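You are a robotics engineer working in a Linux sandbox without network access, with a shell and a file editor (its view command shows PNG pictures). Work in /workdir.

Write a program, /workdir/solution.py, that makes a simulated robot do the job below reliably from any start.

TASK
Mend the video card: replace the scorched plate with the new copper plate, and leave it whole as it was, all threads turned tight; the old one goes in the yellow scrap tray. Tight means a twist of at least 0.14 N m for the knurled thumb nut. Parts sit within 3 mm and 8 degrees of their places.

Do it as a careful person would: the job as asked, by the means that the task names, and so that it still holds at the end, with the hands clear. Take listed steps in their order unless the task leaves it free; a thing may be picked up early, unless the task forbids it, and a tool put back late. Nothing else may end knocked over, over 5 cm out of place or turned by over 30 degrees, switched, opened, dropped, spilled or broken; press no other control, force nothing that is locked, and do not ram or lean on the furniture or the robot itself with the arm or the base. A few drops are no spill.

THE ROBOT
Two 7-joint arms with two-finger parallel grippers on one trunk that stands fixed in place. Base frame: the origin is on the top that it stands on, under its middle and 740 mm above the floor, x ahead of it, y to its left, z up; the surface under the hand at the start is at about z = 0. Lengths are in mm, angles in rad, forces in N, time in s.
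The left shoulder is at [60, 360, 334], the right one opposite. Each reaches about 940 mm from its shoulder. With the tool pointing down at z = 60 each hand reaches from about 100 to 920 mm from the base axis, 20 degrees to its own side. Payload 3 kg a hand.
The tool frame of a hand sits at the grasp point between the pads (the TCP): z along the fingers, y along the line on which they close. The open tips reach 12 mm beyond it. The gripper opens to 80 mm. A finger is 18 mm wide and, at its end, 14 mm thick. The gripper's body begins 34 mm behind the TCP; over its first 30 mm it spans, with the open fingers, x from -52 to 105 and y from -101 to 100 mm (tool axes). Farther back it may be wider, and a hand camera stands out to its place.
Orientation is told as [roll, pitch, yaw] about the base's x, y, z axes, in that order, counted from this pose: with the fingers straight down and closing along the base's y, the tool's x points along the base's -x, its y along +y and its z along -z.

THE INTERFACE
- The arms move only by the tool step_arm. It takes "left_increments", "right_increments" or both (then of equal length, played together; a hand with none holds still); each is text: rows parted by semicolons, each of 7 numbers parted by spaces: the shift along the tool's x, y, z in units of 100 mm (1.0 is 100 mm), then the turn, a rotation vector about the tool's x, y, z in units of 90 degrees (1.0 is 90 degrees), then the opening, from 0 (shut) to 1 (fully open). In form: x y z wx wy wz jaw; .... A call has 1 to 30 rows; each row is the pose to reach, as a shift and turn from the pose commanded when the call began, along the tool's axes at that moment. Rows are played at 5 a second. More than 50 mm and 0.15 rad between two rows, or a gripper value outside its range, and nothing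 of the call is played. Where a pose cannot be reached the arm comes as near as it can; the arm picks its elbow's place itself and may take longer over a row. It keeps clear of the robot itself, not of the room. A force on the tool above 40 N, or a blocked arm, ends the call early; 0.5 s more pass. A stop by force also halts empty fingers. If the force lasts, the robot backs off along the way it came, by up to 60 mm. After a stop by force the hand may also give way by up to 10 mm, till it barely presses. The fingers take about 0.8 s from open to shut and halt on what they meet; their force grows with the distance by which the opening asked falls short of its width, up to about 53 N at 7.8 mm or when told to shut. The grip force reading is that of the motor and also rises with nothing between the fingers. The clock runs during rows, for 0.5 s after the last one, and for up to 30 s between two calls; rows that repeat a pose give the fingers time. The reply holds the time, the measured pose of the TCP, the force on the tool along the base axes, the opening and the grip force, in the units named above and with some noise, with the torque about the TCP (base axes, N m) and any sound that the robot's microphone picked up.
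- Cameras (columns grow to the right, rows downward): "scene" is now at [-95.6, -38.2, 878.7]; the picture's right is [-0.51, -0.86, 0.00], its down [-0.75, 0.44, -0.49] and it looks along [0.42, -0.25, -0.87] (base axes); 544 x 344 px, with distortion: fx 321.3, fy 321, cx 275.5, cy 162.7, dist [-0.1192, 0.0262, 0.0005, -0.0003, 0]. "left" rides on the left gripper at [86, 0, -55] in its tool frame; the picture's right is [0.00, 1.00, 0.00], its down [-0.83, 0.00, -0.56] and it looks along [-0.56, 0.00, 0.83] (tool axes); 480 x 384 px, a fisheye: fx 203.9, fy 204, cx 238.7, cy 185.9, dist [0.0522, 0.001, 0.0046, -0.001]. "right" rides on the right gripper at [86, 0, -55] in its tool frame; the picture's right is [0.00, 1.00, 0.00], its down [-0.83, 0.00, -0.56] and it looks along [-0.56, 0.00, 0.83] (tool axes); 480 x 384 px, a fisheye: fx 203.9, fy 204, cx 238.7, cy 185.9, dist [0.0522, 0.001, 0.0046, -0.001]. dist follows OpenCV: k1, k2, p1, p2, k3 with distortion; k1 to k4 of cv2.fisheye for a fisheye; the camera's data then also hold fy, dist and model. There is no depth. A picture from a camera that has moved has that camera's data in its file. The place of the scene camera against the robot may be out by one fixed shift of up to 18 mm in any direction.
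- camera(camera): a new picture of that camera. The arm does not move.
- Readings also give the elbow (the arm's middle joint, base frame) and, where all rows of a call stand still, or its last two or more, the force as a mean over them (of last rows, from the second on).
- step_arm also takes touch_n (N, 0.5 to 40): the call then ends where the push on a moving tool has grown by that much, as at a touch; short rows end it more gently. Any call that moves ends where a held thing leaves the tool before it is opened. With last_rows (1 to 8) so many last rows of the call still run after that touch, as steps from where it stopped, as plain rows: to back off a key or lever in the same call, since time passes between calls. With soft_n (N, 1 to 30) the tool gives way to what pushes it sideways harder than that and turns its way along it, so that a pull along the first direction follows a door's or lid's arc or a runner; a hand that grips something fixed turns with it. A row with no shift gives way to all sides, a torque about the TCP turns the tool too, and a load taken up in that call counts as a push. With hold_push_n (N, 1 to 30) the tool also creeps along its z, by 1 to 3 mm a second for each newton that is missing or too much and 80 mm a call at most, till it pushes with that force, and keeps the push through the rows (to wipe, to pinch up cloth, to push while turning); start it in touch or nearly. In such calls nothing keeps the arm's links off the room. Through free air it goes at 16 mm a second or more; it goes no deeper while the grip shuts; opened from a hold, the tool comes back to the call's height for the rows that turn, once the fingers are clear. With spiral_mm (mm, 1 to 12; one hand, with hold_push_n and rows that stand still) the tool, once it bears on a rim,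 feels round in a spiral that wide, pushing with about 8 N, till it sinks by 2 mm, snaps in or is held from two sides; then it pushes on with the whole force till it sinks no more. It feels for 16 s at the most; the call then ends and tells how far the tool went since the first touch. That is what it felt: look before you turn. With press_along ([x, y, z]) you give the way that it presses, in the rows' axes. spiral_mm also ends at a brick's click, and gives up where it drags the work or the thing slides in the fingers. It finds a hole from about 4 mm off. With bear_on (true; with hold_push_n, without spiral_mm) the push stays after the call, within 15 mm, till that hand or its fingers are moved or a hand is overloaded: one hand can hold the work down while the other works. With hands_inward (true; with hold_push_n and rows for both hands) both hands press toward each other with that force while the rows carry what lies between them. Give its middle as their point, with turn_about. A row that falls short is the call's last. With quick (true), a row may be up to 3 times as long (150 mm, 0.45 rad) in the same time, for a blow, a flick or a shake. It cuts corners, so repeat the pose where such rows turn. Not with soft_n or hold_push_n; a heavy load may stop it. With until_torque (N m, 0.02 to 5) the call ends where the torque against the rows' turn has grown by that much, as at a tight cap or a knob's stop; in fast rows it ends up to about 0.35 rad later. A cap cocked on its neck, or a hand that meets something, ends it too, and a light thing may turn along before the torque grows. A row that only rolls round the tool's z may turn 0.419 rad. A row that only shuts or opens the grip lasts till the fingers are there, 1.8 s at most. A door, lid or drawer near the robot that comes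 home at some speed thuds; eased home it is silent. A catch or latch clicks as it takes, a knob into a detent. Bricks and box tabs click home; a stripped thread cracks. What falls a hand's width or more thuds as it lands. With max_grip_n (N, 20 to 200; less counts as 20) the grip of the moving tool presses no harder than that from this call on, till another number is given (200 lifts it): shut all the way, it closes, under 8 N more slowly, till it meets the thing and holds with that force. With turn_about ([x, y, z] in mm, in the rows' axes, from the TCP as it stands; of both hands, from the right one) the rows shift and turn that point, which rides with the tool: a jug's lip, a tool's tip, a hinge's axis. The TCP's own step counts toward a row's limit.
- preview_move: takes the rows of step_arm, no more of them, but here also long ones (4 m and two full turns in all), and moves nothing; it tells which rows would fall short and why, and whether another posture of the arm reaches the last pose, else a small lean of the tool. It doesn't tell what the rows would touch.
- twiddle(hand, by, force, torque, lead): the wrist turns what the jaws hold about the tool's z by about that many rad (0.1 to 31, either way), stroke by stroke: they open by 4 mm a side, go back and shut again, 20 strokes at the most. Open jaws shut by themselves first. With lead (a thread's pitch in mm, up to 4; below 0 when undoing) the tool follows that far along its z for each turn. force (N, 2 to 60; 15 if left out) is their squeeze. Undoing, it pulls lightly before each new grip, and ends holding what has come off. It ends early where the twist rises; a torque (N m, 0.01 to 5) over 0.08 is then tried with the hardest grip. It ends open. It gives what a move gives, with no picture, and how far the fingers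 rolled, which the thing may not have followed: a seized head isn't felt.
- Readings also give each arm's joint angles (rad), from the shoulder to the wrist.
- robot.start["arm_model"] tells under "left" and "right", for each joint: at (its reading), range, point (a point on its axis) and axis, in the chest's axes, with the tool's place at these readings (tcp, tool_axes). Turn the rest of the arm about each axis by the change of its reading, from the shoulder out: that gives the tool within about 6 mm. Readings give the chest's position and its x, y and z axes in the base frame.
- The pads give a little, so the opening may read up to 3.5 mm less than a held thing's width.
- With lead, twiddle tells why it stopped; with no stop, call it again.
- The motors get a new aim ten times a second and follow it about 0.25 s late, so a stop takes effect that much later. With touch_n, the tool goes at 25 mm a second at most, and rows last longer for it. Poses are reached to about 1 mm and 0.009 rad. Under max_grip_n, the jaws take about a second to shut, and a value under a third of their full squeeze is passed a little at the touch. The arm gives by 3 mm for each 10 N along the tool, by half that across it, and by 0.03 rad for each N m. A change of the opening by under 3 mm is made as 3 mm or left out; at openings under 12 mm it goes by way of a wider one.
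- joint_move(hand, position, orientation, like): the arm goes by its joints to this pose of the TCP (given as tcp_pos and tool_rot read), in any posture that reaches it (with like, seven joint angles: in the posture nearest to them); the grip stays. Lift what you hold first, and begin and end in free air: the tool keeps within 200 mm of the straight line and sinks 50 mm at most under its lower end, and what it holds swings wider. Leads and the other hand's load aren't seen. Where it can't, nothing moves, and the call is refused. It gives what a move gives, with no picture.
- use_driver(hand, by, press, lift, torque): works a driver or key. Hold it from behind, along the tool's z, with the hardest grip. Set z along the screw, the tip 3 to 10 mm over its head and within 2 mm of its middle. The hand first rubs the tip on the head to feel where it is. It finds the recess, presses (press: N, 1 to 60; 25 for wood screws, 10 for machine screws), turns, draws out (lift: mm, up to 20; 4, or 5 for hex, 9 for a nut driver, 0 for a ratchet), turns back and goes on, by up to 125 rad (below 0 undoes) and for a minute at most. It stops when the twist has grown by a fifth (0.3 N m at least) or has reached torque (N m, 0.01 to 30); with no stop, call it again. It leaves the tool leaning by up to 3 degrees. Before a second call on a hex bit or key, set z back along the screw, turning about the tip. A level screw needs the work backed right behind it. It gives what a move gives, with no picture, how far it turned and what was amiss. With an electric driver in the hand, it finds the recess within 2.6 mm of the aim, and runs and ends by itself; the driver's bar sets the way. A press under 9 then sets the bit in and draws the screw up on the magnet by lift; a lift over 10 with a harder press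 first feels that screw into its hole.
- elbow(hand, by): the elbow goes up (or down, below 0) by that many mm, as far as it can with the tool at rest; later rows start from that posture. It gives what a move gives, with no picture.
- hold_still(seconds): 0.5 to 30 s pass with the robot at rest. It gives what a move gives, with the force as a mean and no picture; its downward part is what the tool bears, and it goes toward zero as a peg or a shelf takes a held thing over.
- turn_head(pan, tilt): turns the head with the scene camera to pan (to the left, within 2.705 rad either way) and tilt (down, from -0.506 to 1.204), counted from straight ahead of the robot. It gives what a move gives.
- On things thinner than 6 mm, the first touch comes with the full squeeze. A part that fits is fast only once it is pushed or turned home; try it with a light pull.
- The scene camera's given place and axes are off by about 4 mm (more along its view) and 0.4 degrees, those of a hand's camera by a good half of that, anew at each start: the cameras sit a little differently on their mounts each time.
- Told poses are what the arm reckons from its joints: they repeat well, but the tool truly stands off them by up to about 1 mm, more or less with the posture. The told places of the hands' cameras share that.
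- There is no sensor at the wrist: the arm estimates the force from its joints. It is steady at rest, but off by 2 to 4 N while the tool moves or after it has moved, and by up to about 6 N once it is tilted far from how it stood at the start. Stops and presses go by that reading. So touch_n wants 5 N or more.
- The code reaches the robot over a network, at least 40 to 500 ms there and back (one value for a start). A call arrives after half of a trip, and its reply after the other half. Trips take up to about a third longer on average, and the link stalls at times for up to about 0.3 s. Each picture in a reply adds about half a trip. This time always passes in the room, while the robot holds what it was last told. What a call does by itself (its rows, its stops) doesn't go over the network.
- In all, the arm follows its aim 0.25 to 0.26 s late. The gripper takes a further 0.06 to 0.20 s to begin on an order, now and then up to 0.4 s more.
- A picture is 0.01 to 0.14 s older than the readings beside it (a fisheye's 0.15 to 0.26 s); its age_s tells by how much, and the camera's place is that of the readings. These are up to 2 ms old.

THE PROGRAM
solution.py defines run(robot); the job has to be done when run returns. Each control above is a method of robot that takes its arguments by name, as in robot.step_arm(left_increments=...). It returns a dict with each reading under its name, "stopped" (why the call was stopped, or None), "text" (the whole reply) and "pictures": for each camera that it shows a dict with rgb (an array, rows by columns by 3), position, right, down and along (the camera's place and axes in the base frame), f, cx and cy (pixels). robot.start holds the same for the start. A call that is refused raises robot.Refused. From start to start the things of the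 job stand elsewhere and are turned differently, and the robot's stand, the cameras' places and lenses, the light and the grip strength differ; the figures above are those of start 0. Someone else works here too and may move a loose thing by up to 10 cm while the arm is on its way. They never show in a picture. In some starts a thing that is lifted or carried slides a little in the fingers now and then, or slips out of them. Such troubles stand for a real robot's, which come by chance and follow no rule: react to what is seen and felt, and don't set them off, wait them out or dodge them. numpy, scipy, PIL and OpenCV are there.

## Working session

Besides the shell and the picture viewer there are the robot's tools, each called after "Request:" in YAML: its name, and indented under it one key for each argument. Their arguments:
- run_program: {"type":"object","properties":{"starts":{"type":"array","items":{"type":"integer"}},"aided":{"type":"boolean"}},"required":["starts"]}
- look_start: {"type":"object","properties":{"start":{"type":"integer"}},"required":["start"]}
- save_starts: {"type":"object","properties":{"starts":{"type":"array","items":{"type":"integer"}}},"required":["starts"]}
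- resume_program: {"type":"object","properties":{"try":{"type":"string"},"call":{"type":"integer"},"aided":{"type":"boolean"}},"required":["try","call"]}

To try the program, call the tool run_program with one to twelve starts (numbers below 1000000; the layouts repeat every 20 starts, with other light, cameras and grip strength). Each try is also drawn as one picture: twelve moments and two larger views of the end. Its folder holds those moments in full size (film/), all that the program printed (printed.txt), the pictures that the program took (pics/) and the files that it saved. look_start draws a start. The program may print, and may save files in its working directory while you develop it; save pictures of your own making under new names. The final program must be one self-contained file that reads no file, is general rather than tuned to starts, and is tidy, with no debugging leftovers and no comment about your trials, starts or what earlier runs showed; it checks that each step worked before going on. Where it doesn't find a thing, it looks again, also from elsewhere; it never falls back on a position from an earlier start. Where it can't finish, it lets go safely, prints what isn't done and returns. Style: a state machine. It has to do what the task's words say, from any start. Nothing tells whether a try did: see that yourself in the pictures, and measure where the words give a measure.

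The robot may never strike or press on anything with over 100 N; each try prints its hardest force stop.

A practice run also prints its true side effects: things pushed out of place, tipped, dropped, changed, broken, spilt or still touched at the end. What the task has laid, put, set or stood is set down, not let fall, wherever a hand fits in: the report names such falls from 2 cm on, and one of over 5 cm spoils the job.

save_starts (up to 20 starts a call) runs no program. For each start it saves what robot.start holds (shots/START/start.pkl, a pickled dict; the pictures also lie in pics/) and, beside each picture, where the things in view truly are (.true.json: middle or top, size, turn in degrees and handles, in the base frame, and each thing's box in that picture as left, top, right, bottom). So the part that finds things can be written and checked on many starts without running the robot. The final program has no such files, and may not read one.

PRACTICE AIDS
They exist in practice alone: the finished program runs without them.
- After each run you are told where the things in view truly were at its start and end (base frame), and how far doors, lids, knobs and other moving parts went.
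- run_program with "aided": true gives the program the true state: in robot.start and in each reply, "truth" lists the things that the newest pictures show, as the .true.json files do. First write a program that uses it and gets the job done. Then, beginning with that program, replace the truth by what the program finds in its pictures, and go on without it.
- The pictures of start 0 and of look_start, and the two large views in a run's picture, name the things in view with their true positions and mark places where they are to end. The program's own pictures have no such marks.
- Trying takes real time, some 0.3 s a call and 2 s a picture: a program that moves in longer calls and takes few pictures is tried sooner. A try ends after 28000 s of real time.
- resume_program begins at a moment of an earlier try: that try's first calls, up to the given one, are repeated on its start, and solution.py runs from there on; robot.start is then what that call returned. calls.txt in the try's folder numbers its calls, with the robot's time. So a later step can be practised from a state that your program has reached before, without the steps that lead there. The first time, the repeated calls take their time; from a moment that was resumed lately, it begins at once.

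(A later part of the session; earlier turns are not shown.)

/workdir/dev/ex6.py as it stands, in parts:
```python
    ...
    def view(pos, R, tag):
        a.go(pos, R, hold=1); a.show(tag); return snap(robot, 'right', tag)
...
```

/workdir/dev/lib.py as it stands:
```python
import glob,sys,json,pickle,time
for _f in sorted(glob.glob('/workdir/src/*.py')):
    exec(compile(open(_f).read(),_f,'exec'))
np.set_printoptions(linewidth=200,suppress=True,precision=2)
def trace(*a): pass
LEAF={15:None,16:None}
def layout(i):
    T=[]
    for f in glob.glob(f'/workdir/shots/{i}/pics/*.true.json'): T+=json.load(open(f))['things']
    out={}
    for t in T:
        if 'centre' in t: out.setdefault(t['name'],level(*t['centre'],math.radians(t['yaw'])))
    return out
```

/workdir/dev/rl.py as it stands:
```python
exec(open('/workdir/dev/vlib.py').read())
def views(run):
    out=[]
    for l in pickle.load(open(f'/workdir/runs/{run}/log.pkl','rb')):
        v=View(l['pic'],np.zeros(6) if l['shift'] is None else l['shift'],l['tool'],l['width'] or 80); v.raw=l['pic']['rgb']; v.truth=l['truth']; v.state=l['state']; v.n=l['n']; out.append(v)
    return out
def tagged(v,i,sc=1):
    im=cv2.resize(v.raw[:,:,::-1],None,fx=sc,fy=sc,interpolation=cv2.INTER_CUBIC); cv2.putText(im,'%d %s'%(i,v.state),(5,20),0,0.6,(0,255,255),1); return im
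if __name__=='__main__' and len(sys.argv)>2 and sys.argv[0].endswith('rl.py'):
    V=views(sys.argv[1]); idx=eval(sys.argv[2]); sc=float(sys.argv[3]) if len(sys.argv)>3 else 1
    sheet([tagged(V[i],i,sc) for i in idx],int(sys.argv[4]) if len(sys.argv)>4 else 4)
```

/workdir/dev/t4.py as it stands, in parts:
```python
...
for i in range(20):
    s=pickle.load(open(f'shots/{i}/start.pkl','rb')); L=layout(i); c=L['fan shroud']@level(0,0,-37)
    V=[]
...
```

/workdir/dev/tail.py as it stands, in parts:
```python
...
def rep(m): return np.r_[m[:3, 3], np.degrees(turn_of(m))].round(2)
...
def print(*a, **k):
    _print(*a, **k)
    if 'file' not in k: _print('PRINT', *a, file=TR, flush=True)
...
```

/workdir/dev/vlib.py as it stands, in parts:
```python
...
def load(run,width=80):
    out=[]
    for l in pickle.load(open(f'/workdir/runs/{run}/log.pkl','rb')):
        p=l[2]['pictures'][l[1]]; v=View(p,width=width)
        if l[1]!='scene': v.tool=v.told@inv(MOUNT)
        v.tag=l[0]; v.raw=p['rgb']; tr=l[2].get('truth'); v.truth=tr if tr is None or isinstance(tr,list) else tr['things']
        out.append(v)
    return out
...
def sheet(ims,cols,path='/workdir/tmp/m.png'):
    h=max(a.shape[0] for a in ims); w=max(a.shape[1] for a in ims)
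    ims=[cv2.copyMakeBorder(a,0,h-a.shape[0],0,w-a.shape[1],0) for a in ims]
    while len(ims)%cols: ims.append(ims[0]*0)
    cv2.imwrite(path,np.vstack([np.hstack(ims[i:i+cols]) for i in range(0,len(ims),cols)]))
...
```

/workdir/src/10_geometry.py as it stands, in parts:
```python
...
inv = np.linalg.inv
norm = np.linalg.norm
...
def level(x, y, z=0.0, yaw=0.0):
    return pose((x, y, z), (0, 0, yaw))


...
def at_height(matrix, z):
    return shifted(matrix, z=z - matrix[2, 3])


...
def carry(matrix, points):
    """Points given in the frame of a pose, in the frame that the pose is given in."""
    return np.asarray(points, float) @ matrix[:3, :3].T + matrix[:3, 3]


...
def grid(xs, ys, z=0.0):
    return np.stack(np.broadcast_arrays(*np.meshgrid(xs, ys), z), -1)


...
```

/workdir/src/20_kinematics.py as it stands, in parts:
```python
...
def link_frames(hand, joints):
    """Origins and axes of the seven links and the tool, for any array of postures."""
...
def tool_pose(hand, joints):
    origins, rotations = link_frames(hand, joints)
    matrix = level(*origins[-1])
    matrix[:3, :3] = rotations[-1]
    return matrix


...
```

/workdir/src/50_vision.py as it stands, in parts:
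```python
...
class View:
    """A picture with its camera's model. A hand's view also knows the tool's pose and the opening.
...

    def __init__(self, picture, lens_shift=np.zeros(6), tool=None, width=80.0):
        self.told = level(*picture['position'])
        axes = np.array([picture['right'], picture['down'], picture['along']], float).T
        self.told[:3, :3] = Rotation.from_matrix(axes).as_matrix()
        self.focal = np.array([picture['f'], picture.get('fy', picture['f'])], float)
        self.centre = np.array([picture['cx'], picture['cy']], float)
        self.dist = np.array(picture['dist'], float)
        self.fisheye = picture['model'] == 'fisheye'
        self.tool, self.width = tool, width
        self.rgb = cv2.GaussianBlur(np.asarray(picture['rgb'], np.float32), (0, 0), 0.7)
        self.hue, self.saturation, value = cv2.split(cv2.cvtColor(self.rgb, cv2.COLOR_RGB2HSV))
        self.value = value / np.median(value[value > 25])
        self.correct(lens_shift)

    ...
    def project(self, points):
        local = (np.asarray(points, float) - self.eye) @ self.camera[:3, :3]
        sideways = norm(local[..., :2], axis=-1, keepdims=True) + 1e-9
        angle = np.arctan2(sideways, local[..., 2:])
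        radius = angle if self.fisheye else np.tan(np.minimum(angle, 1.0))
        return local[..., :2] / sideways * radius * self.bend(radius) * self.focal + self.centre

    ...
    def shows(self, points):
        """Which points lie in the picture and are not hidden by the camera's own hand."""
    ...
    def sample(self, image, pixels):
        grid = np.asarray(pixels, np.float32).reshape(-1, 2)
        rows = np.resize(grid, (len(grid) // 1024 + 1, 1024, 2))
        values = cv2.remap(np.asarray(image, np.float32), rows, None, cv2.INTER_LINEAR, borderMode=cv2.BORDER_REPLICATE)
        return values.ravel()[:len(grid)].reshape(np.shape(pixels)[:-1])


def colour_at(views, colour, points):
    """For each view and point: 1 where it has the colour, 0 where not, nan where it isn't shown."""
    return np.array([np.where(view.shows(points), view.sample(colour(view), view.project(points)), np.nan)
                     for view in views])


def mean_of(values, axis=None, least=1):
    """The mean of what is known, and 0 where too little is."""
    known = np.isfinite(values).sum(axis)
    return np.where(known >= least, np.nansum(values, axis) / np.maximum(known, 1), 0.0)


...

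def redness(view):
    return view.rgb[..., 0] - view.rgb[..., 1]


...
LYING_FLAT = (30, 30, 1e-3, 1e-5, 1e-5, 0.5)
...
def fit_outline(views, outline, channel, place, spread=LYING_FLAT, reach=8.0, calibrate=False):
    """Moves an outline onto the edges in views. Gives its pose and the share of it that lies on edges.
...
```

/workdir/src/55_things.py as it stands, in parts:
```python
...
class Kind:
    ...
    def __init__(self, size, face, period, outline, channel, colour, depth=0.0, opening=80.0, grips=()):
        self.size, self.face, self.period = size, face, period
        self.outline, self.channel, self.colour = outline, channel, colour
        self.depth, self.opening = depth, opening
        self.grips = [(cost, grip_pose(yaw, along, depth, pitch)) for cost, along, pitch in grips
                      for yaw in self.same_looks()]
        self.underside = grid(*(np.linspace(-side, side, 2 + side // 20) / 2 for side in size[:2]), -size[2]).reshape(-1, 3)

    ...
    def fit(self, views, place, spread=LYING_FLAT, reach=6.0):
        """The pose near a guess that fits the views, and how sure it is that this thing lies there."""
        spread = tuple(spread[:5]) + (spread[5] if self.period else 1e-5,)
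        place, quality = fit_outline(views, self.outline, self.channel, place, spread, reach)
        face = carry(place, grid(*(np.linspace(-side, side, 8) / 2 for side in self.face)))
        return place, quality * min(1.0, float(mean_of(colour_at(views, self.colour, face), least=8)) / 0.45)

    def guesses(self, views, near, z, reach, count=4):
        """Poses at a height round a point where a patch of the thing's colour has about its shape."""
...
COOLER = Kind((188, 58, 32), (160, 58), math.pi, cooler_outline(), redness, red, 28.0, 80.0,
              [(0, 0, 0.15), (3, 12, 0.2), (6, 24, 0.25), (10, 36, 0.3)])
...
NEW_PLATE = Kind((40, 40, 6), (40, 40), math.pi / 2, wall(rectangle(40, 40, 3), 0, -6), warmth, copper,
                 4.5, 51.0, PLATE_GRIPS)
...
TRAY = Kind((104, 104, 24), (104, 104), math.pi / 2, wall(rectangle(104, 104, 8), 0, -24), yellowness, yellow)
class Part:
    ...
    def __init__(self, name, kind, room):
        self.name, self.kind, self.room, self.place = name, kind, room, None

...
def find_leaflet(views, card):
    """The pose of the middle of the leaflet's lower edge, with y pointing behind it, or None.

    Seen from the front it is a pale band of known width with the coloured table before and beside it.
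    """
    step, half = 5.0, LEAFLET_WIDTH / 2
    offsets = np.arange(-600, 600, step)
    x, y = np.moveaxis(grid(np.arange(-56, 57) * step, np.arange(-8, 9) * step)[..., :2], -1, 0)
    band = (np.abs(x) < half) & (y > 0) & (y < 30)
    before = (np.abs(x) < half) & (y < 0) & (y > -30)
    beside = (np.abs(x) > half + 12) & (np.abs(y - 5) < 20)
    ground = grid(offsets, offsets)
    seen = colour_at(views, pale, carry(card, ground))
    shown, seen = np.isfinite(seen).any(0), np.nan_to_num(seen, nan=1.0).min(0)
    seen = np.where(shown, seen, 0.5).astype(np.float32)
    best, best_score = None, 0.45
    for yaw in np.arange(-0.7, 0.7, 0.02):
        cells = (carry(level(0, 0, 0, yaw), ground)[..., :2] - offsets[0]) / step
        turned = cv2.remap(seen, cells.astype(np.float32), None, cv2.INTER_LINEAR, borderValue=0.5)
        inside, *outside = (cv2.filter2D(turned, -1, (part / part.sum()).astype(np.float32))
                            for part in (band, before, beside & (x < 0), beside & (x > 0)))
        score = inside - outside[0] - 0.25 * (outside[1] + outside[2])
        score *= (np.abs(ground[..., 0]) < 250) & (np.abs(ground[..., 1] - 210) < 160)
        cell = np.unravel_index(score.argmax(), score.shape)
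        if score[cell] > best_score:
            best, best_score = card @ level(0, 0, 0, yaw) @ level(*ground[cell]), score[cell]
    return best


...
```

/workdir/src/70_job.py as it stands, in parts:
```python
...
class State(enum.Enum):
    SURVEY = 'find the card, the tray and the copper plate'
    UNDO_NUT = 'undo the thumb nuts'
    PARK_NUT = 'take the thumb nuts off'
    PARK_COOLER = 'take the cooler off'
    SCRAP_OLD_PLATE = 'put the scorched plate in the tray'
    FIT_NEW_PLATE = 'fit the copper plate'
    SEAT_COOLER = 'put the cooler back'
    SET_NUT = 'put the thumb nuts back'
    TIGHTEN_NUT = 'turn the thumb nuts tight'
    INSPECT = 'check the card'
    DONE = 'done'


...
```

```bash
cd /workdir && cat > dev/t8.py <<'E'
exec(open('/workdir/dev/vlib.py').read())
D=sum([pickle.load(open(f'runs/{r}/hops.pkl','rb')) for r in sys.argv[1:]],[])
for size in (0.3,0.5,1.0):
    d=[x for x in D if x[0]==size]; dev=np.array([np.abs(x[3]-x[2]).max() for x in d]); ok=np.array([x[4] for x in d])
    print(size,len(d),'fail',(~ok).sum(),'dev pct',np.percentile(dev[ok],[50,90,97,100]))
    for x in d:
        if not x[4] or np.abs(x[3]-x[2]).max()>0.2: print('   ',x[4],x[1],'like',x[2],'got',x[3],tool_pose('right',x[2])[:3,3].round())
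E
python3 dev/t8.py 015_start5 015_start4; grep -h REFUSED runs/015*/trace.txt | head -3
```

```text
0.3 233 fail 3 dev pct [0.04 0.13 0.22 0.6 ]
    True [-0.01 -0.1  -0.01  2.08 -0.24  1.13  0.02] like [ 0.12 -0.   -0.28  2.   -0.52  1.08 -0.08] got [-0.09  0.   -0.07  1.99 -0.52  1.09 -0.08] [ 616. -522.  383.]
    True [-0.46 -0.12 -0.78  2.33  0.7   0.18 -3.36] like [-0.22 -0.03 -0.93  2.29  0.44  0.23 -3.37] got [-0.43 -0.02 -0.71  2.29  0.45  0.24 -3.37] [ 300. -927.  352.]
    True [ 1.38  0.57  2.    2.42 -0.13 -0.14 -3.34] like [ 1.34  0.31  1.86  2.39  0.25 -0.13 -3.39] got [ 1.34  0.32  1.81  2.4  -0.04 -0.12 -3.15] [-555. -355.  405.]
    True [ 1.23 -0.68  1.2   2.28  1.24 -0.12 -3.18] like [ 1.17 -0.97  1.05  2.22  1.63 -0.08 -3.24] got [ 1.26 -0.87  1.03  2.29  1.31 -0.19 -2.99] [-287.    5.  663.]
    True [ 1.26 -0.87  1.03  2.29  1.31 -0.19 -2.99] like [ 1.13 -1.23  0.89  2.19  1.91 -0.08 -3.21] got [ 1.45 -0.9   0.88  2.28  1.32 -0.46 -2.86] [-240.  -71.  757.]
    False [ 1.53 -1.15  0.77  2.46  0.95 -0.22 -3.18] like [ 1.59 -0.89  0.51  2.2   0.74 -0.26 -3.31] got [ 1.53 -1.15  0.77  2.46  0.95 -0.22 -3.18] [-180.  -86.  892.]
    False [ 0.86 -0.86  0.35  1.38  0.61  0.35 -3.07] like [ 0.53 -0.58  0.59  1.52  0.95  0.45 -3.16] got [ 0.86 -0.86  0.35  1.38  0.61  0.35 -3.07] [ 72.  97. 999.]
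    False [-2.28  1.14 -2.63  2.02  0.46  0.04  0.66] like [-2.41  1.01 -2.66  2.3   0.47  0.06  0.5 ] got [-2.3   1.13 -2.64  2.03  0.45  0.05  0.65] [ 96.  17. 834.]
    True [-1.87  0.1   0.04  1.98 -1.25  0.68 -0.94] like [-2.    0.07  0.37  2.05 -1.46  0.71 -0.99] got [-1.73  0.07  0.1   2.05 -1.45  0.69 -0.99] [  -44. -1009.   395.]
    True [-1.73  0.07  0.1   2.05 -1.45  0.69 -0.99] like [-2.07  0.04  0.64  2.13 -1.67  0.73 -1.05] got [-1.59  0.03  0.16  2.13 -1.67  0.72 -1.05] [   77. -1002.   388.]
    True [-0.14 -0.95 -0.8   2.45 -1.81 -0.11  1.89] like [-0.11 -0.98 -0.8   2.51 -1.45 -0.13  1.83] got [-0.15 -0.96 -0.77  2.55 -1.25 -0.17  1.65] [ 346. -672.  640.]
    True [ 0.3  -1.13 -0.58  2.73 -0.22 -0.22  1.67] like [ 0.42 -1.15 -0.55  2.72 -0.66 -0.15  1.84] got [ 0.41 -1.17 -0.48  2.75 -0.31 -0.15  1.55] [ 416. -410.  686.]
    True [-2.31  0.43  2.39  2.26 -2.34  0.68  1.81] like [-2.72  0.47  2.72  2.36 -2.49  0.64  1.9 ] got [-2.27  0.65  2.37  2.4  -2.48  0.8   1.65] [ 613. -410.  553.]
0.5 224 fail 2 dev pct [0.03 0.09 0.17 1.08]
    True [ 2.05 -0.85  1.24  2.23  1.98  0.52 -1.6 ] like [ 1.78 -1.28  1.04  2.32  2.34  0.27 -1.53] got [ 1.95 -1.    0.96  2.22  2.75  0.08 -2.21] [-437. -326.  611.]
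    True [ 0.61 -0.7  -1.1   2.27 -2.19 -0.21 -2.49] like [ 0.71 -1.07 -0.93  2.5  -2.06 -0.26 -2.86] got [ 0.53 -0.91 -0.88  2.59 -1.64 -0.45 -3.22] [ 449. -385.  589.]
    False [ 1.2  -0.4   0.15  1.72  0.15 -0.1  -3.09] like [ 1.56 -0.64  0.14  2.07  0.3  -0.25 -3.29] got [ 1.2  -0.4   0.15  1.72  0.15 -0.1  -3.09] [  9.  44. 928.]
    True [ 1.73 -1.09 -0.33  2.4  -0.53  0.27 -0.45] like [ 1.74 -1.34  0.05  2.34 -0.26  0.23 -0.42] got [ 2.48 -1.32 -0.01  2.22 -1.35  0.74  0.25] [  -4. -214.  914.]
    True [ 1.17  1.   -2.33  2.22 -0.02  0.51  0.84] like [ 1.15  1.31 -2.63  2.53 -0.08  0.58  0.68] got [ 1.56  1.13 -2.81  2.48 -0.73  0.75  1.15] [ 158. -684.  687.]
    True [ 1.73  1.01 -2.28  2.27 -2.38  0.51  1.51] like [ 1.26  1.   -2.26  1.83 -2.36  0.71  1.36] got [ 1.63  0.69 -2.3   1.89 -2.51  0.95  1.06] [ 536. -529.  894.]
    False [-2.26 -1.05  0.25  2.34 -0.99  0.75  1.84] like [-2.24 -1.37 -0.02  2.4  -1.43  0.79  1.9 ] got [-2.26 -1.05  0.25  2.34 -0.99  0.75  1.84] [-123. -441.  842.]
1.0 225 fail 3 dev pct [0.03 0.12 0.77 3.13]
    True [-1.11 -0.84  0.24  2.44  0.97  0.56 -1.9 ] like [-2.02 -1.17  0.36  2.53  0.13  0.79 -1.7 ] got [-1.7  -1.08  0.19  2.52 -0.3   0.82 -1.38] [  70. -706.  628.]
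    True [ 0.61  0.01 -1.58  2.09  1.76  0.66 -2.15] like [ 0.2   0.91 -2.47  2.35  1.26  0.27 -2.33] got [ 0.67  0.74 -2.85  2.48  0.13  0.01 -1.49] [-192. -756.  678.]
    True [-0.82  0.89  1.99  2.26 -0.78  0.32 -0.38] like [-0.34  1.4   2.38  2.47 -1.38  0.31 -0.42] got [-0.57  1.22  2.42  2.54 -0.98  0.08 -0.67] [ 13.  27. 705.]
    False [-1.28 -0.68  0.39  2.11 -0.78  0.76  0.27] like [-1.81 -1.24 -0.27  2.35 -0.9   0.86  0.65] got [-1.28 -0.68  0.39  2.11 -0.78  0.76  0.27] [-204. -536.  752.]
    True [-1.04  0.72 -1.86  2.46 -0.13 -0.18 -2.29] like [-0.96  0.84 -1.82  2.39 -0.18 -0.17 -1.69] got [-0.96  0.83 -1.76  2.4   0.1  -0.17 -1.95] [-472. -660.  452.]
    True [ 0.93 -0.6  -0.39  2.46  0.28  0.13 -0.01] like [ 1.78 -1.3   0.36  2.61  0.51  0.17  0.67] got [ 2.2  -0.91  0.34  2.12  2.28 -0.57 -1.28] [-145. -135.  753.]
    True [-0.83 -0.64 -0.44  2.26  0.86  0.21 -1.68] like [-1.43 -1.07  0.28  2.48  0.96  0.19 -1.69] got [-0.66 -0.81  0.01  2.08  2.1  -0.57 -3.15] [ 218. -678.  755.]
    True [-1.28  1.08  2.38  2.63 -1.7   0.28  1.47] like [-0.37  1.44  2.44  2.85 -0.89 -0.34  1.31] got [ 2.56 -1.22 -0.7   2.76 -1.24 -0.57  1.77] [ -73. -120.  697.]
    False [-0.18 -0.47 -0.92  2.56 -0.29 -0.35  1.43] like [-1.14 -1.11 -0.33  2.89 -1.1  -0.39  1.32] got [-0.18 -0.47 -0.92  2.56 -0.29 -0.35  1.43] [ 212. -651.  612.]
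    True [-0.79 -0.11 -1.13  2.17  1.35 -0.16  0.07] like [ 0.04  0.02 -1.31  2.14  1.27 -0.29  0.3 ] got [-0.27  0.01 -1.    2.13  1.31 -0.29  0.26] [ 114. -992.  455.]
    True [-1.39 -0.62 -0.04  2.12  1.81  0.3   1.8 ] like [-1.71 -1.41  0.96  2.27  1.78  0.79  1.9 ] got [-1.32 -0.87  0.99  2.27  1.43  0.23  1.88] [ 587. -471.  608.]
    True [ 0.34 -1.07  0.41  2.67  1.    0.57  1.7 ] like [ 0.04 -1.08  0.71  2.56  1.81  0.72  1.64] got [ 0.28 -0.91  0.61  2.54  1.74  0.49  1.57] [314.  26. 564.]
    True [-0.14  0.63  1.81  1.95  0.56  0.03  1.7 ] like [-0.13  1.25  2.28  1.81 -0.35 -0.29  1.78] got [ 1.47 -0.36 -0.46  1.73  2.32  0.86  0.46] [348.  87. 909.]
    True [-0.36 -0.78 -1.24  2.49 -0.84 -0.17  1.41] like [-0.17 -0.9  -1.06  2.59  0.1  -0.19  1.05] got [-0.18 -0.88 -1.13  2.58 -0.23 -0.19  1.33] [ 183. -882.  500.]
    True [-0.18 -0.88 -1.13  2.58 -0.23 -0.19  1.33] like [ 0.01 -1.01 -0.87  2.7   1.06 -0.21  0.67] got [-0.08 -0.92 -1.19  2.77 -0.64 -0.2   2.09] [ 288. -781.  440.]
    True [ 2.27  0.37  1.81  1.93 -0.84  0.86  1.69] like [ 2.52  1.15  2.44  2.44 -0.88  0.61  1.9 ] got [1.9  0.86 2.86 2.5  0.25 0.41 1.1 ] [  58. -799.  621.]
    False [ 2.45 -0.85  0.52  2.38  0.68  0.52  0.39] like [ 2.69 -1.33 -0.21  2.78  0.68  0.53  0.2 ] got [ 2.45 -0.85  0.52  2.38  0.68  0.52  0.39] [-193. -175.  619.]
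   #136 joint_move REFUSED [-1.14 -1.11 -0.33  2.89 -1.1  -0.39  1.32] [ 211.93 -650.55  611.51] it found no way there; nothing moved
   #230 joint_move REFUSED [ 2.69 -1.33 -0.21  2.78  0.68  0.53  0.2 ] [-192.77 -175.4   618.9 ] it found no way there; nothing moved
   #320 joint_move REFUSED [-2.24 -1.37 -0.02  2.4  -1.43  0.79  1.9 ] [-122.89 -441.45  841.7 ] it found no way there; nothing moved
```

```bash
cd /workdir && cat > dev/t9.py <<'E'
exec(open('/workdir/dev/vlib.py').read())
D=sum([pickle.load(open(f'runs/{r}/hops.pkl','rb')) for r in sys.argv[1:]],[])
def feats(q):
    o,r=link_frames('right',q); s=o[0]; e=o[3]; w=o[4]; d=(w-s)/norm(w-s); p=(e-s)-d*((e-s)@d)
    return p[2], e[2]-w[2], e[2], tool_pose('right',q)[2,2], o[-1][2]-e[2]
rows=[]
for x in D:
    a,b=feats(x[2]),feats(x[3]); dev=np.abs(link_frames('right',x[2])[0][3]-link_frames('right',x[3])[0][3]).max()
    rows.append((x[4],dev,*a,*b))
rows=np.array(rows,float)
for k,name in enumerate(['perp z','elbow-wrist','elbow z','tool z.z','tcp-elbow']):
    edges=np.percentile(rows[:,2+k],[0,2,5,10,20,40,60,80,90,95,98,100])
    print(name,edges.round(1)); print('   ',[ '%.0f/%.0f'%(np.median(np.where(r[:,0],r[:,1],300)),np.where(r[:,0],r[:,1],300).max()) for r in [rows[(rows[:,2+k]>=a)&(rows[:,2+k]<=b)] for a,b in zip(edges,edges[1:])]])
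print(rows[(rows[:,1]>25)|(rows[:,0]==0)])
for q in ([-1.56,1.5,2.22,2.61,2.3,0.05,1.29],[-2.09,1.2,2.43,2.36,2.16,0.03,0.72],[-0.88,1.23,1.26,2.8,-2.23,-0.21,-1.25],[ 1.02,-1.47,-0.53,2.95,-0.53,1.64,-0.65],[ 0.21,-1.26,0.08,2.85,0.07,1.55,0.23]): print(np.array(feats(np.array(q))))
E
python3 dev/t9.py 015_start5 015_start4
```

```text
perp z [-77.2  -4.9  20.9  56.1 108.3 165.3 203.  236.2 251.5 261.3 267.2 294.1]
    ['3/300', '3/140', '4/300', '3/300', '4/300', '3/300', '3/85', '3/19', '3/18', '4/8', '4/12']
elbow-wrist [-379.6 -297.2 -252.1 -183.6 -103.6  -11.    61.8  123.   155.9  179.6  196.1  213.7]
    ['3/10', '3/300', '4/300', '4/300', '4/87', '3/300', '3/20', '3/19', '3/10', '3/8', '4/12']
elbow z [422.9 480.6 504.9 533.6 560.2 600.2 630.3 647.5 651.7 655.4 657.9 660.5]
    ['3/300', '5/300', '4/300', '3/300', '3/300', '3/23', '3/300', '3/85', '3/22', '3/16', '2/6']
tool z.z [-1.  -0.8 -0.8 -0.7 -0.6 -0.4 -0.2  0.1  0.3  0.4  0.5  1. ]
    ['4/8', '3/16', '3/12', '3/21', '3/163', '3/300', '4/300', '4/300', '3/300', '4/300', '4/257']
tcp-elbow [-319.9 -300.6 -281.7 -256.6 -211.7 -125.2  -15.8  136.4  264.7  364.4  427.3  590.1]
    ['2/8', '3/6', '3/10', '2/19', '3/20', '3/85', '4/300', '3/300', '5/300', '3/300', '3/182']
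[[   1.     26.72  110.05  -50.32  545.93    0.04  117.23  141.14  -13.33  569.58    0.03   93.65]
 [   1.     88.84   30.8  -161.04  488.85    0.32  268.42  125.63  -55.99  571.17    0.32  185.99]
 [   0.     71.86   98.91 -143.48  589.11    0.41  302.66   84.29 -101.18  517.25    0.3   245.1 ]
 [   0.    105.57   56.24 -258.24  636.04    0.14  363.07  -10.39 -357.34  599.53    0.58  548.73]
 [   1.     95.17   81.66 -145.24  527.4    -0.56  100.61  103.49 -129.2   553.46   -0.56   74.48]
 [   1.     87.45  127.01  -75.04  579.56   -0.19   98.9   184.07  -11.01  619.92   -0.19   58.42]
 [   1.     54.37   15.09 -172.6   447.42    0.05  257.18   76.64 -109.46  501.46    0.04  202.65]
 [   0.    126.22   28.29 -230.02  513.     -0.3   238.97  127.65 -119.03  627.21   -0.28  100.02]
 [   1.    104.15   61.84 -161.2   494.19    0.05  259.17   73.82 -197.3   589.55    0.05  163.94]
 [   1.    132.87  100.28 -132.73  556.31   -0.01  198.45   86.62 -193.58  611.29   -0.01  142.9 ]
 [   1.     29.53  124.83  -42.67  561.6    -0.12   40.38  143.9   -29.36  586.29   -0.11   15.38]
 [   1.     82.36   41.48 -105.34  463.14    0.09  147.7    97.04  -82.54  545.5     0.09   65.74]
 [   1.     25.33  176.86   34.74  573.93    0.   -112.53  195.92   54.24  590.95    0.   -128.77]
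 [   1.     26.46  178.32   30.2   573.63    0.04 -108.71  194.39   45.31  587.38    0.05 -122.3 ]
 [   1.     51.8   117.37  -33.14  528.21    0.01   61.09  173.19   36.34  569.33    0.01   20.14]
 [   0.     82.78  124.76 -134.78  636.32    0.37  291.39  109.13 -173.81  656.81    0.34  326.2 ]
 [   0.     40.14   84.78 -153.66  563.2     0.15  270.9    11.01 -260.95  533.45    0.48  436.76]
 [   1.     33.02   51.35 -194.24  537.34    0.14  265.05   66.72 -178.74  552.61    0.14  249.2 ]
 [   1.     85.4   219.68   54.47  649.76    0.1   -96.31  199.06   42.44  621.32    0.09  -67.5 ]
 [   1.     62.47   69.17  -95.35  438.93    0.41  258.24  115.35  -48.03  501.4     0.41  195.83]
 [   1.     33.9    44.33  -28.23  422.89   -0.12   90.11   78.7     5.48  456.79   -0.12   56.45]
 [   0.    261.41  179.87    6.82  544.24    0.06   67.27  259.62  165.91  638.22   -0.28 -140.75]
 [   1.    140.3    -3.41 -166.87  431.37   -0.26  177.09  135.91  -28.34  571.67   -0.26   37.22]
 [   1.     57.37  120.78  -56.48  539.04   -0.26   24.49  159.65  -20.11  580.82   -0.26  -16.55]
 [   1.     44.8   111.03  -31.69  522.45    0.11   38.87  149.26   -1.88  567.25    0.1    -5.97]
 [   1.    256.91  -15.71 -238.49  483.07    0.7   425.78  122.04 -142.98  655.9     0.7   253.08]
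 [   1.    163.33   80.44 -116.4   520.77   -0.45  100.11  162.35  -43.68  600.74   -0.45   19.66]
 [   0.    145.2    91.09 -123.15  488.84   -0.22  130.05  143.68  -65.03  596.88   -0.5    32.56]
 [   1.    182.26   -7.59 -277.57  485.87    0.34  428.1   -21.75 -303.57  491.48    0.34  422.33]
 [   1.    126.31   43.42 -174.42  484.18   -0.21  203.04   85.56 -147.25  540.2    -0.21  146.96]
 [   1.     81.62   38.41 -200.45  548.3     0.89  345.27  104.25 -135.36  612.23    0.89  281.3 ]
 [   0.     82.38   -5.15 -268.93  477.2     0.26  364.51   75.3  -178.86  559.58   -0.04  208.93]]
[   7.48 -139.81  406.1     0.29  116.82]
[  52.44 -154.56  506.74    0.27  129.13]
[ 101.13  171.18  415.84   -0.23 -142.64]
[  84.77  -95.94  436.62   -1.   -111.45]
[ 129.66  -74.53  508.93   -1.   -132.4 ]
```

```bash
cd /workdir && cat > dev/t10.py <<'E'
exec(open('/workdir/dev/rl.py').read())
ims=[]
for i in (0,4,5,11,13,15,16,17,18,19):
    V=views(f'013_start{i}'); L=layout(i); c=at_height(L['fan shroud'],52)
    hv=V[1:5]
    place,q,shift=fit_outline(hv,COOLER.outline,COOLER.channel,c,calibrate=True)
    print(i,len(V),rep(inv(c)@place),round(q,2),shift*[1,1,1,1000,1000,1000])
    card=at_height(c,0)
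    g=carry(card,grid(np.arange(-500,500,2.5),np.arange(500,-300,-2.5)))
    col=np.array([[np.where(v.shows(g),v.sample(v.rgb[...,k],v.project(g)),np.nan) for k in range(3)] for v in hv])
    im=np.nan_to_num(np.nanmean(col,0)).transpose(1,2,0)[:,:,::-1].astype(np.uint8).copy()
    cv2.putText(im,str(i),(5,20),0,0.7,(0,255,255),2)
    ims.append(im)
sheet(ims,4)
E
python3 dev/t10.py 2>&1 | grep -v -i warn
```

```text
  im=np.nan_to_num(np.nanmean(col,0)).transpose(1,2,0)[:,:,::-1].astype(np.uint8).copy()
0 11 [ 0.96  0.6  -0.    0.   -0.   -0.05] 1.0 [ 0.91  1.12 -2.09 -5.3  -0.8  -0.58]
4 31 [-0.08 -0.62 -0.    0.   -0.   -0.01] 0.99 [ 1.9  -1.53 -1.56 -3.93  1.28  0.47]
5 9 [ 0.23 -0.63  0.   -0.   -0.    0.19] 0.99 [ 0.29 -2.24  2.34 -2.16  0.98  0.63]
11 31 [-0.88  1.44  0.   -0.    0.   -0.21] 0.99 [ 2.21  0.61  4.9  -3.38  4.04  2.35]
13 11 [-0.7   0.88 -0.    0.    0.   -0.09] 0.99 [-0.49 -1.2  -2.02 -5.49  2.16  1.9 ]
15 35 [-1.37  1.04 -0.   -0.   -0.   -0.04] 0.98 [ 2.69  1.59 -1.16 -5.1   2.7   0.9 ]
16 35 [-0.47 -0.08  0.   -0.   -0.    0.02] 0.98 [ 1.26 -4.76  0.32 -3.25  1.21  0.29]
17 5 [-1.66  1.63  0.    0.   -0.    0.01] 0.99 [-0.23 -0.27  0.82 -4.88  0.52  0.62]
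18 11 [-1.    1.52 -0.    0.   -0.    0.11] 0.99 [ 0.66  0.72 -4.87 -5.35  1.63  0.83]
19 9 [-1.88  0.87 -0.   -0.   -0.   -0.05] 1.0 [ 0.29 -0.9  -3.59 -2.84  3.57  2.32]
```

View /workdir/tmp/m.png

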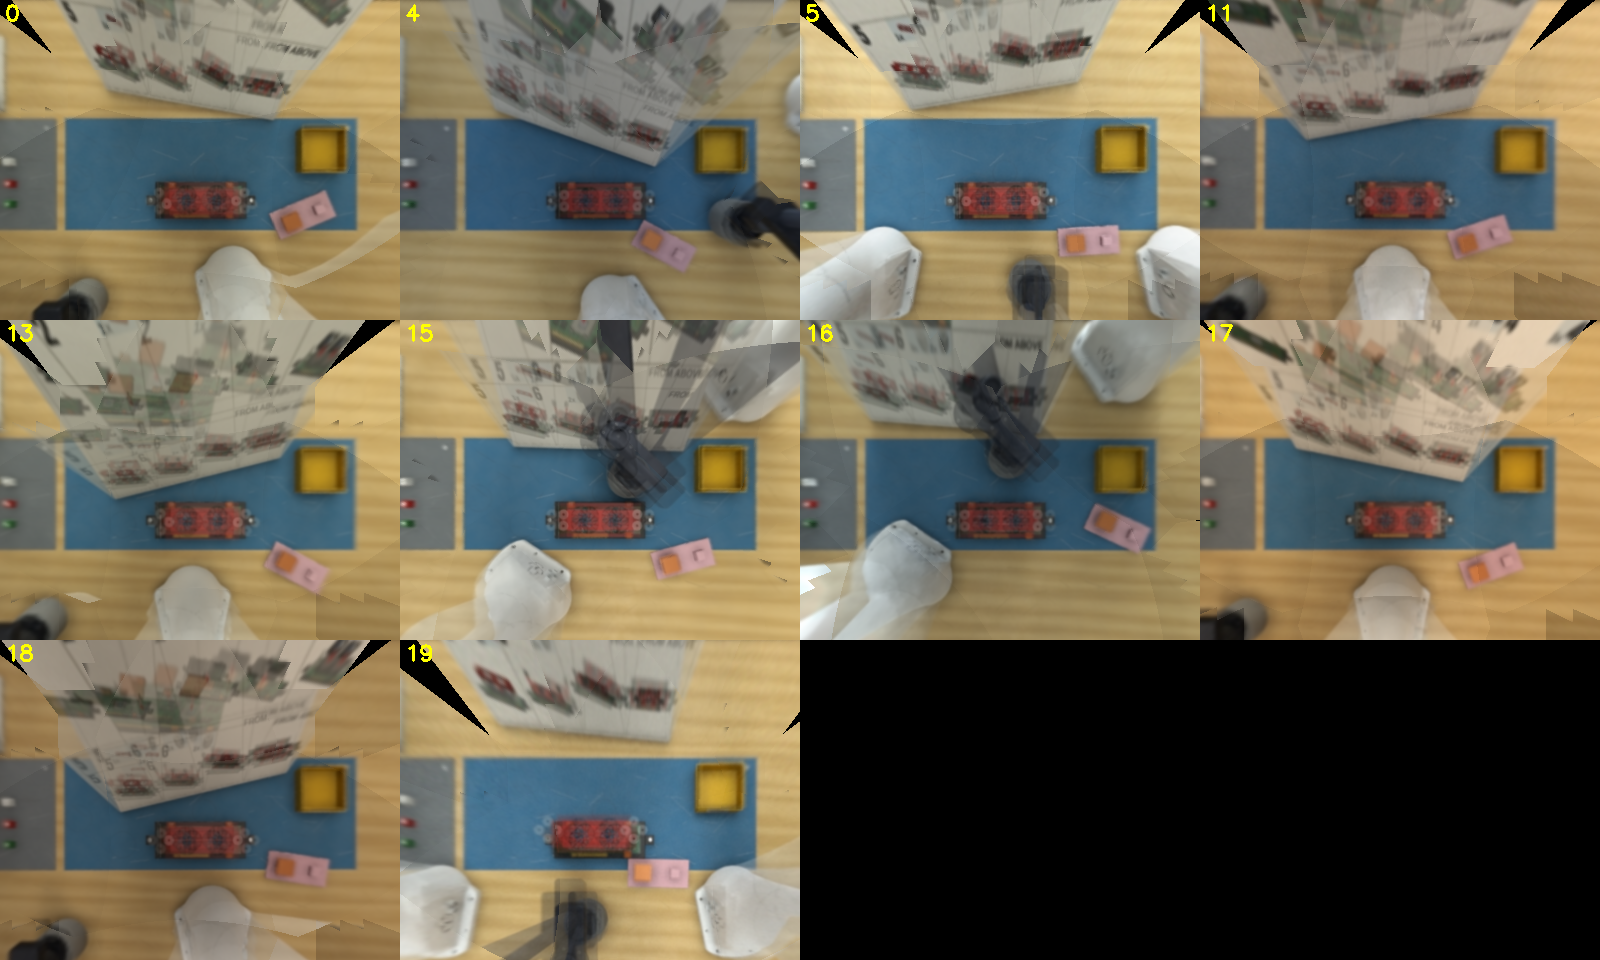

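```bash
cd /workdir && cat > dev/t11.py <<'E'
exec(open('/workdir/dev/rl.py').read())
def hs(c): 
    h=cv2.cvtColor(np.float32(c).reshape(1,1,3),cv2.COLOR_RGB2HSV)[0,0]; return '%3.0f/%.2f/%3.0f'%tuple(h)
for i in (0,4,5,11,13,15,16,17,18,19):
    V=views(f'013_start{i}'); L=layout(i); c=at_height(L['fan shroud'],0)
    lf=L.get('video card leaflet')
    for v in V[1:5]:
        body=np.median(v.rgb[345:375,150:330].reshape(-1,3),0); gain=body.mean()/body
        def col(p):
            p=p[v.shows(p)]
            if len(p)<3: return np.ones(3)
            return np.median([v.sample(v.rgb[...,k],v.project(p)) for k in range(3)],1)
        out=[col(carry(c,grid(np.linspace(-280,-150,8),np.linspace(-50,40,8))).reshape(-1,3)),col(carry(c,grid(np.linspace(-100,50,8),np.linspace(-100,-85,3))).reshape(-1,3))]
        if lf is not None: out.append(col(carry(at_height(lf,0)@level(0,-96.5),grid(np.linspace(-190,190,20),np.linspace(8,20,3))).reshape(-1,3)))
        print(i,hs(body),'|',*[hs(o) for o in out],'|',*[hs(o*gain) for o in out])
E
python3 dev/t11.py
```

```text
0  55/0.10/140 | 201/0.49/126  38/0.50/142  47/0.15/145 | 207/0.54/135  36/0.44/137  32/0.05/140
0  60/0.08/158 | 201/0.49/128  39/0.50/148  49/0.14/148 | 207/0.53/136  37/0.46/144  32/0.06/144
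0  81/0.06/212 | 201/0.49/ 94  39/0.49/110   0/0.00/  1 | 206/0.51/ 97  36/0.47/109 260/0.06/  1
0  76/0.06/223 | 201/0.49/125  39/0.49/149  49/0.13/154 | 206/0.51/130  36/0.47/147  35/0.09/153
4 168/0.03/110 | 207/0.57/108  40/0.43/119  69/0.02/119 | 207/0.56/108  38/0.44/121  27/0.04/120
4 207/0.12/212 | 207/0.57/113  39/0.43/119  60/0.02/123 | 205/0.51/106  35/0.49/127  30/0.14/131
4 208/0.10/231 | 206/0.56/116  39/0.43/122  88/0.02/124 | 204/0.51/110  35/0.49/129  35/0.11/130
4 171/0.03/146 | 206/0.57/115  39/0.42/125  59/0.03/126 | 207/0.56/114  36/0.44/127  25/0.05/129
5  54/0.06/161 | 203/0.52/159  40/0.44/177  45/0.14/152 | 207/0.55/166  39/0.40/173  38/0.08/149
5  74/0.03/184 | 204/0.52/165  41/0.45/185  51/0.10/159 | 206/0.53/169  39/0.43/184  42/0.08/158
5 187/0.04/242 | 205/0.52/115  39/0.47/131   0/0.00/  1 | 205/0.50/114  36/0.49/135   6/0.04/  1
5 142/0.03/225 | 204/0.52/156  40/0.45/179  46/0.12/158 | 206/0.52/156  37/0.46/181  34/0.13/160
11  33/0.11/171 | 204/0.47/113  35/0.48/156  37/0.11/142 | 207/0.53/120  37/0.42/148  87/0.01/135
11  35/0.11/162 | 204/0.48/107  36/0.48/153  37/0.11/126 | 207/0.53/113  38/0.42/146  68/0.01/120
11  57/0.03/245 | 203/0.49/ 82  36/0.50/108  38/0.11/ 98 | 205/0.50/ 83  36/0.48/107  32/0.09/ 97
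11  29/0.04/211 | 204/0.48/117  35/0.49/166  35/0.12/152 | 205/0.50/120  36/0.46/162  38/0.08/149
13  44/0.13/144 | 201/0.48/113  39/0.47/152  51/0.14/139 | 208/0.55/123  40/0.39/144 112/0.02/133
13  50/0.10/153 | 201/0.48/111  38/0.49/160  50/0.14/145 | 207/0.53/119  38/0.43/154  51/0.04/139
13  88/0.04/249 | 201/0.48/100  38/0.50/124  50/0.13/119 | 204/0.49/102  36/0.49/124  38/0.11/119
13  61/0.06/174 | 201/0.47/105  39/0.48/164  48/0.14/140 | 205/0.50/109  37/0.45/161  40/0.08/137
15  61/0.03/197 | 203/0.49/121  39/0.45/182 | 205/0.51/124  38/0.43/180
15  54/0.07/180 | 203/0.49/125  39/0.46/181 | 207/0.53/130  38/0.42/177
15  47/0.09/179 | 203/0.50/127  39/0.46/180 | 207/0.55/135  39/0.41/173
15  72/0.04/189 | 202/0.50/126  40/0.45/191 | 205/0.51/129  38/0.43/189
16 189/0.07/247 | 203/0.53/ 92  40/0.43/119 | 203/0.50/ 89  35/0.47/124
16 160/0.05/178 | 204/0.52/103  39/0.43/136 | 206/0.50/103  35/0.45/140
16  68/0.07/129 | 204/0.53/ 94  40/0.44/127 | 208/0.56/ 99  37/0.40/125
16 356/0.00/255 | 204/0.53/106  39/0.43/139 | 204/0.53/106  39/0.43/139
17  34/0.18/179 | 201/0.41/107  34/0.54/147  35/0.23/172 | 207/0.52/119  36/0.44/134  40/0.06/158
17  35/0.21/169 | 200/0.42/110  34/0.54/156  35/0.22/175 | 208/0.54/125  36/0.42/141  36/0.02/158
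17  41/0.12/203 | 200/0.43/ 72  33/0.55/104  34/0.23/120 | 206/0.50/ 78  34/0.49/ 98  29/0.13/114
17  36/0.16/187 | 200/0.41/102  34/0.53/158  34/0.22/173 | 206/0.51/112  36/0.44/146  34/0.08/161
18  32/0.11/138 | 204/0.47/ 91  34/0.51/116  34/0.17/126 | 207/0.53/ 97  36/0.45/109  40/0.07/119
18  35/0.10/155 | 204/0.48/109  34/0.52/126  34/0.17/136 | 207/0.53/116  35/0.47/120  35/0.08/129
18  38/0.07/184 | 203/0.48/ 86  35/0.53/ 98  34/0.17/112 | 206/0.52/ 89  35/0.49/ 95  33/0.11/108
18  32/0.10/157 | 203/0.46/ 95  34/0.50/142  33/0.17/152 | 206/0.51/100  36/0.45/136  35/0.08/144
19  60/0.04/159 | 204/0.51/139  38/0.45/167  44/0.13/149 | 207/0.54/143  37/0.42/164  37/0.09/146
19  48/0.07/148 | 203/0.51/146  39/0.46/174  43/0.12/159 | 207/0.54/153  39/0.42/169  37/0.05/155
19  99/0.02/206 | 204/0.51/152  39/0.45/185   0/0.00/  1 | 206/0.52/153  38/0.45/185 279/0.02/  1
19  69/0.02/167 |   0/0.00/  1  39/0.45/169  50/0.10/157 | 249/0.02/  1  38/0.44/168  46/0.09/156
```

```bash
cd /workdir && python3 - <<'E'
s=open('src/50_vision.py').read()
s=s.replace('''    def __init__(self, picture, lens_shift=np.zeros(6), tool=None, width=80.0):
''','''    def __init__(self, picture, lens_shift=np.zeros(6), tool=None, width=80.0, white=np.ones(3)):
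''')
s=s.replace('''        self.rgb = cv2.GaussianBlur(np.asarray(picture['rgb'], np.float32), (0, 0), 0.7)
''','''        self.rgb = cv2.GaussianBlur(np.asarray(picture['rgb'] / white, np.float32), (0, 0), 0.7)
''')
s=s.replace('''def colour_at(views''','''def white_of(picture):
    """A hand camera's colour cast, from the white body of the hand at the bottom of its picture."""
    body = np.median(picture['rgb'][-40:-10, 150:330].reshape(-1, 3), 0) + 1.0
    return body / body.mean()


def colour_at(views''')
open('src/50_vision.py','w').write(s)
s=open('src/55_things.py').read()
old=s[s.index("    seen = colour_at(views, pale, carry(card, ground))"):s.index("    best, best_score = None, 0.45")]
s=s.replace(old,"""    seen = mean_of(colour_at(views, paper, carry(card, ground)), 0).astype(np.float32)
""")
s=s.replace("cv2.INTER_LINEAR, borderValue=0.5)","cv2.INTER_LINEAR)")
open('src/55_things.py','w').write(s)
s=open('src/50_vision.py').read()
s=s.replace('''def redness(view)''','''def paper(view):
    return (view.saturation < 0.27) * np.clip(view.value / 0.7, 0, 1) ** 2


def redness(view)''')
open('src/50_vision.py','w').write(s)
s=open('dev/rl.py').read()
s=s.replace("""        v=View(l['pic'],np.zeros(6) if l['shift'] is None else l['shift'],l['tool'],l['width'] or 80)""","""        if l['cam']!='scene' and l['tool'][2,3]>250: W.setdefault(l['cam'],[]).append(white_of(l['pic']))
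        v=View(l['pic'],np.zeros(6) if l['shift'] is None else l['shift'],l['tool'],l['width'] or 80,l['white'] if l.get('white') is not None else np.median(W.get(l['cam'],[np.ones(3)]),0))""").replace("    out=[]\n","    out=[]; W={}\n")
open('dev/rl.py','w').write(s)
E
cat > dev/t10.py <<'E'
exec(open('/workdir/dev/rl.py').read())
for i in (0,4,5,11,13,15,16,17,18,19):
    V=views(f'013_start{i}'); L=layout(i); c=at_height(L['fan shroud'],52)
    hv=V[1:5]
    place,q,shift=fit_outline(hv,COOLER.outline,COOLER.channel,c,calibrate=True)
    card=at_height(c,0)
    e=find_leaflet(hv,card)
    tr=L.get('video card leaflet'); tr=None if tr is None else at_height(tr@level(0,-96.5),0)
    tray=[TRAY.fit(hv,g,LYING_FLAT,8) for g in TRAY.guesses(hv,card[:3,3],24,450)]
    pl=[NEW_PLATE.fit(hv,g,LYING_FLAT,8) for g in NEW_PLATE.guesses(hv,card[:3,3],19,450)]
    print(i,None if e is None else rep(inv(card if tr is None else tr)@e)[[0,1,5]],'tray',[(rep(inv(card)@p)[[0,1,5]],round(q,2)) for p,q in tray],'plate',[(rep(inv(L['copper plate'])@p)[[0,1,5]],round(q,2)) for p,q in pl])
E
python3 dev/t10.py | sed 's/array//g'
```

```text
0 [-1.59  3.63 -0.31] tray [(([289.19, 119.81,  90.21]), 0.9), (([237.26, 119.77,  89.85]), 0.24)] plate [(([ 1.97, -0.43, 90.26]), 0.95)]
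4 [ 3.53 -1.37  0.67] tray [(([286.41, 119.17, 179.83]), 0.85), (([ 344.27,  122.22, -173.7 ]), 0.27)] plate [(([  0.31,  -0.97, 179.68]), 0.98)]
5 [2.66 3.4  0.17] tray [(([288.73, 120.63,  90.07]), 0.92), (([237.62, 121.57,  88.19]), 0.26)] plate [(([ 1.78, -0.08, 90.65]), 1.0)]
11 [-1.95 -2.11 -0.69] tray [(([287.22, 119.4 ,  89.98]), 0.61)] plate [(([-0.82,  0.54, 88.83]), 0.82)]
13 [-3.12 -1.97 -0.25] tray [(([286.51, 120.7 ,  90.37]), 0.74)] plate [(([  -1.69,    0.01, -179.52]), 0.92), (([ -40.22,  -10.16, -151.83]), 0.03)]
15 [ -5. 180.   0.] tray [(([285.29, 120.26,   0.21]), 0.83), (([341.54, 122.27,   3.9 ]), 0.34), (([197.49, 119.57,   3.42]), 0.08)] plate [(([-1.63,  0.78, -0.1 ]), 0.98)]
16 [-115.7   234.81   -2.29] tray [(([286.7 , 120.55,  -0.22]), 0.71), (([345.99, 123.02,   7.18]), 0.27), (([226.01, 120.99,  -0.49]), 0.2)] plate [(([-2.31, -0.54, -0.2 ]), 0.88)]
17 [-1.99 -0.25  0.69] tray [(([287.12, 122.34,  90.11]), 0.62)] plate [(([-0.77,  1.52, 90.67]), 0.85), (([ 4.22, 38.95, 71.88]), 0.05)]
18 [ 1.74  1.54 -0.39] tray [(([287.35, 121.56,  90.25]), 0.84), (([239.25, 121.82,  89.18]), 0.27)] plate [(([-0.43,  1.49, 92.08]), 0.97)]
19 [-7.16  4.94  0.27] tray [(([286.68, 119.58,  90.11]), 0.73)] plate [(([-1.1 ,  0.54, 89.44]), 1.0)]
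```

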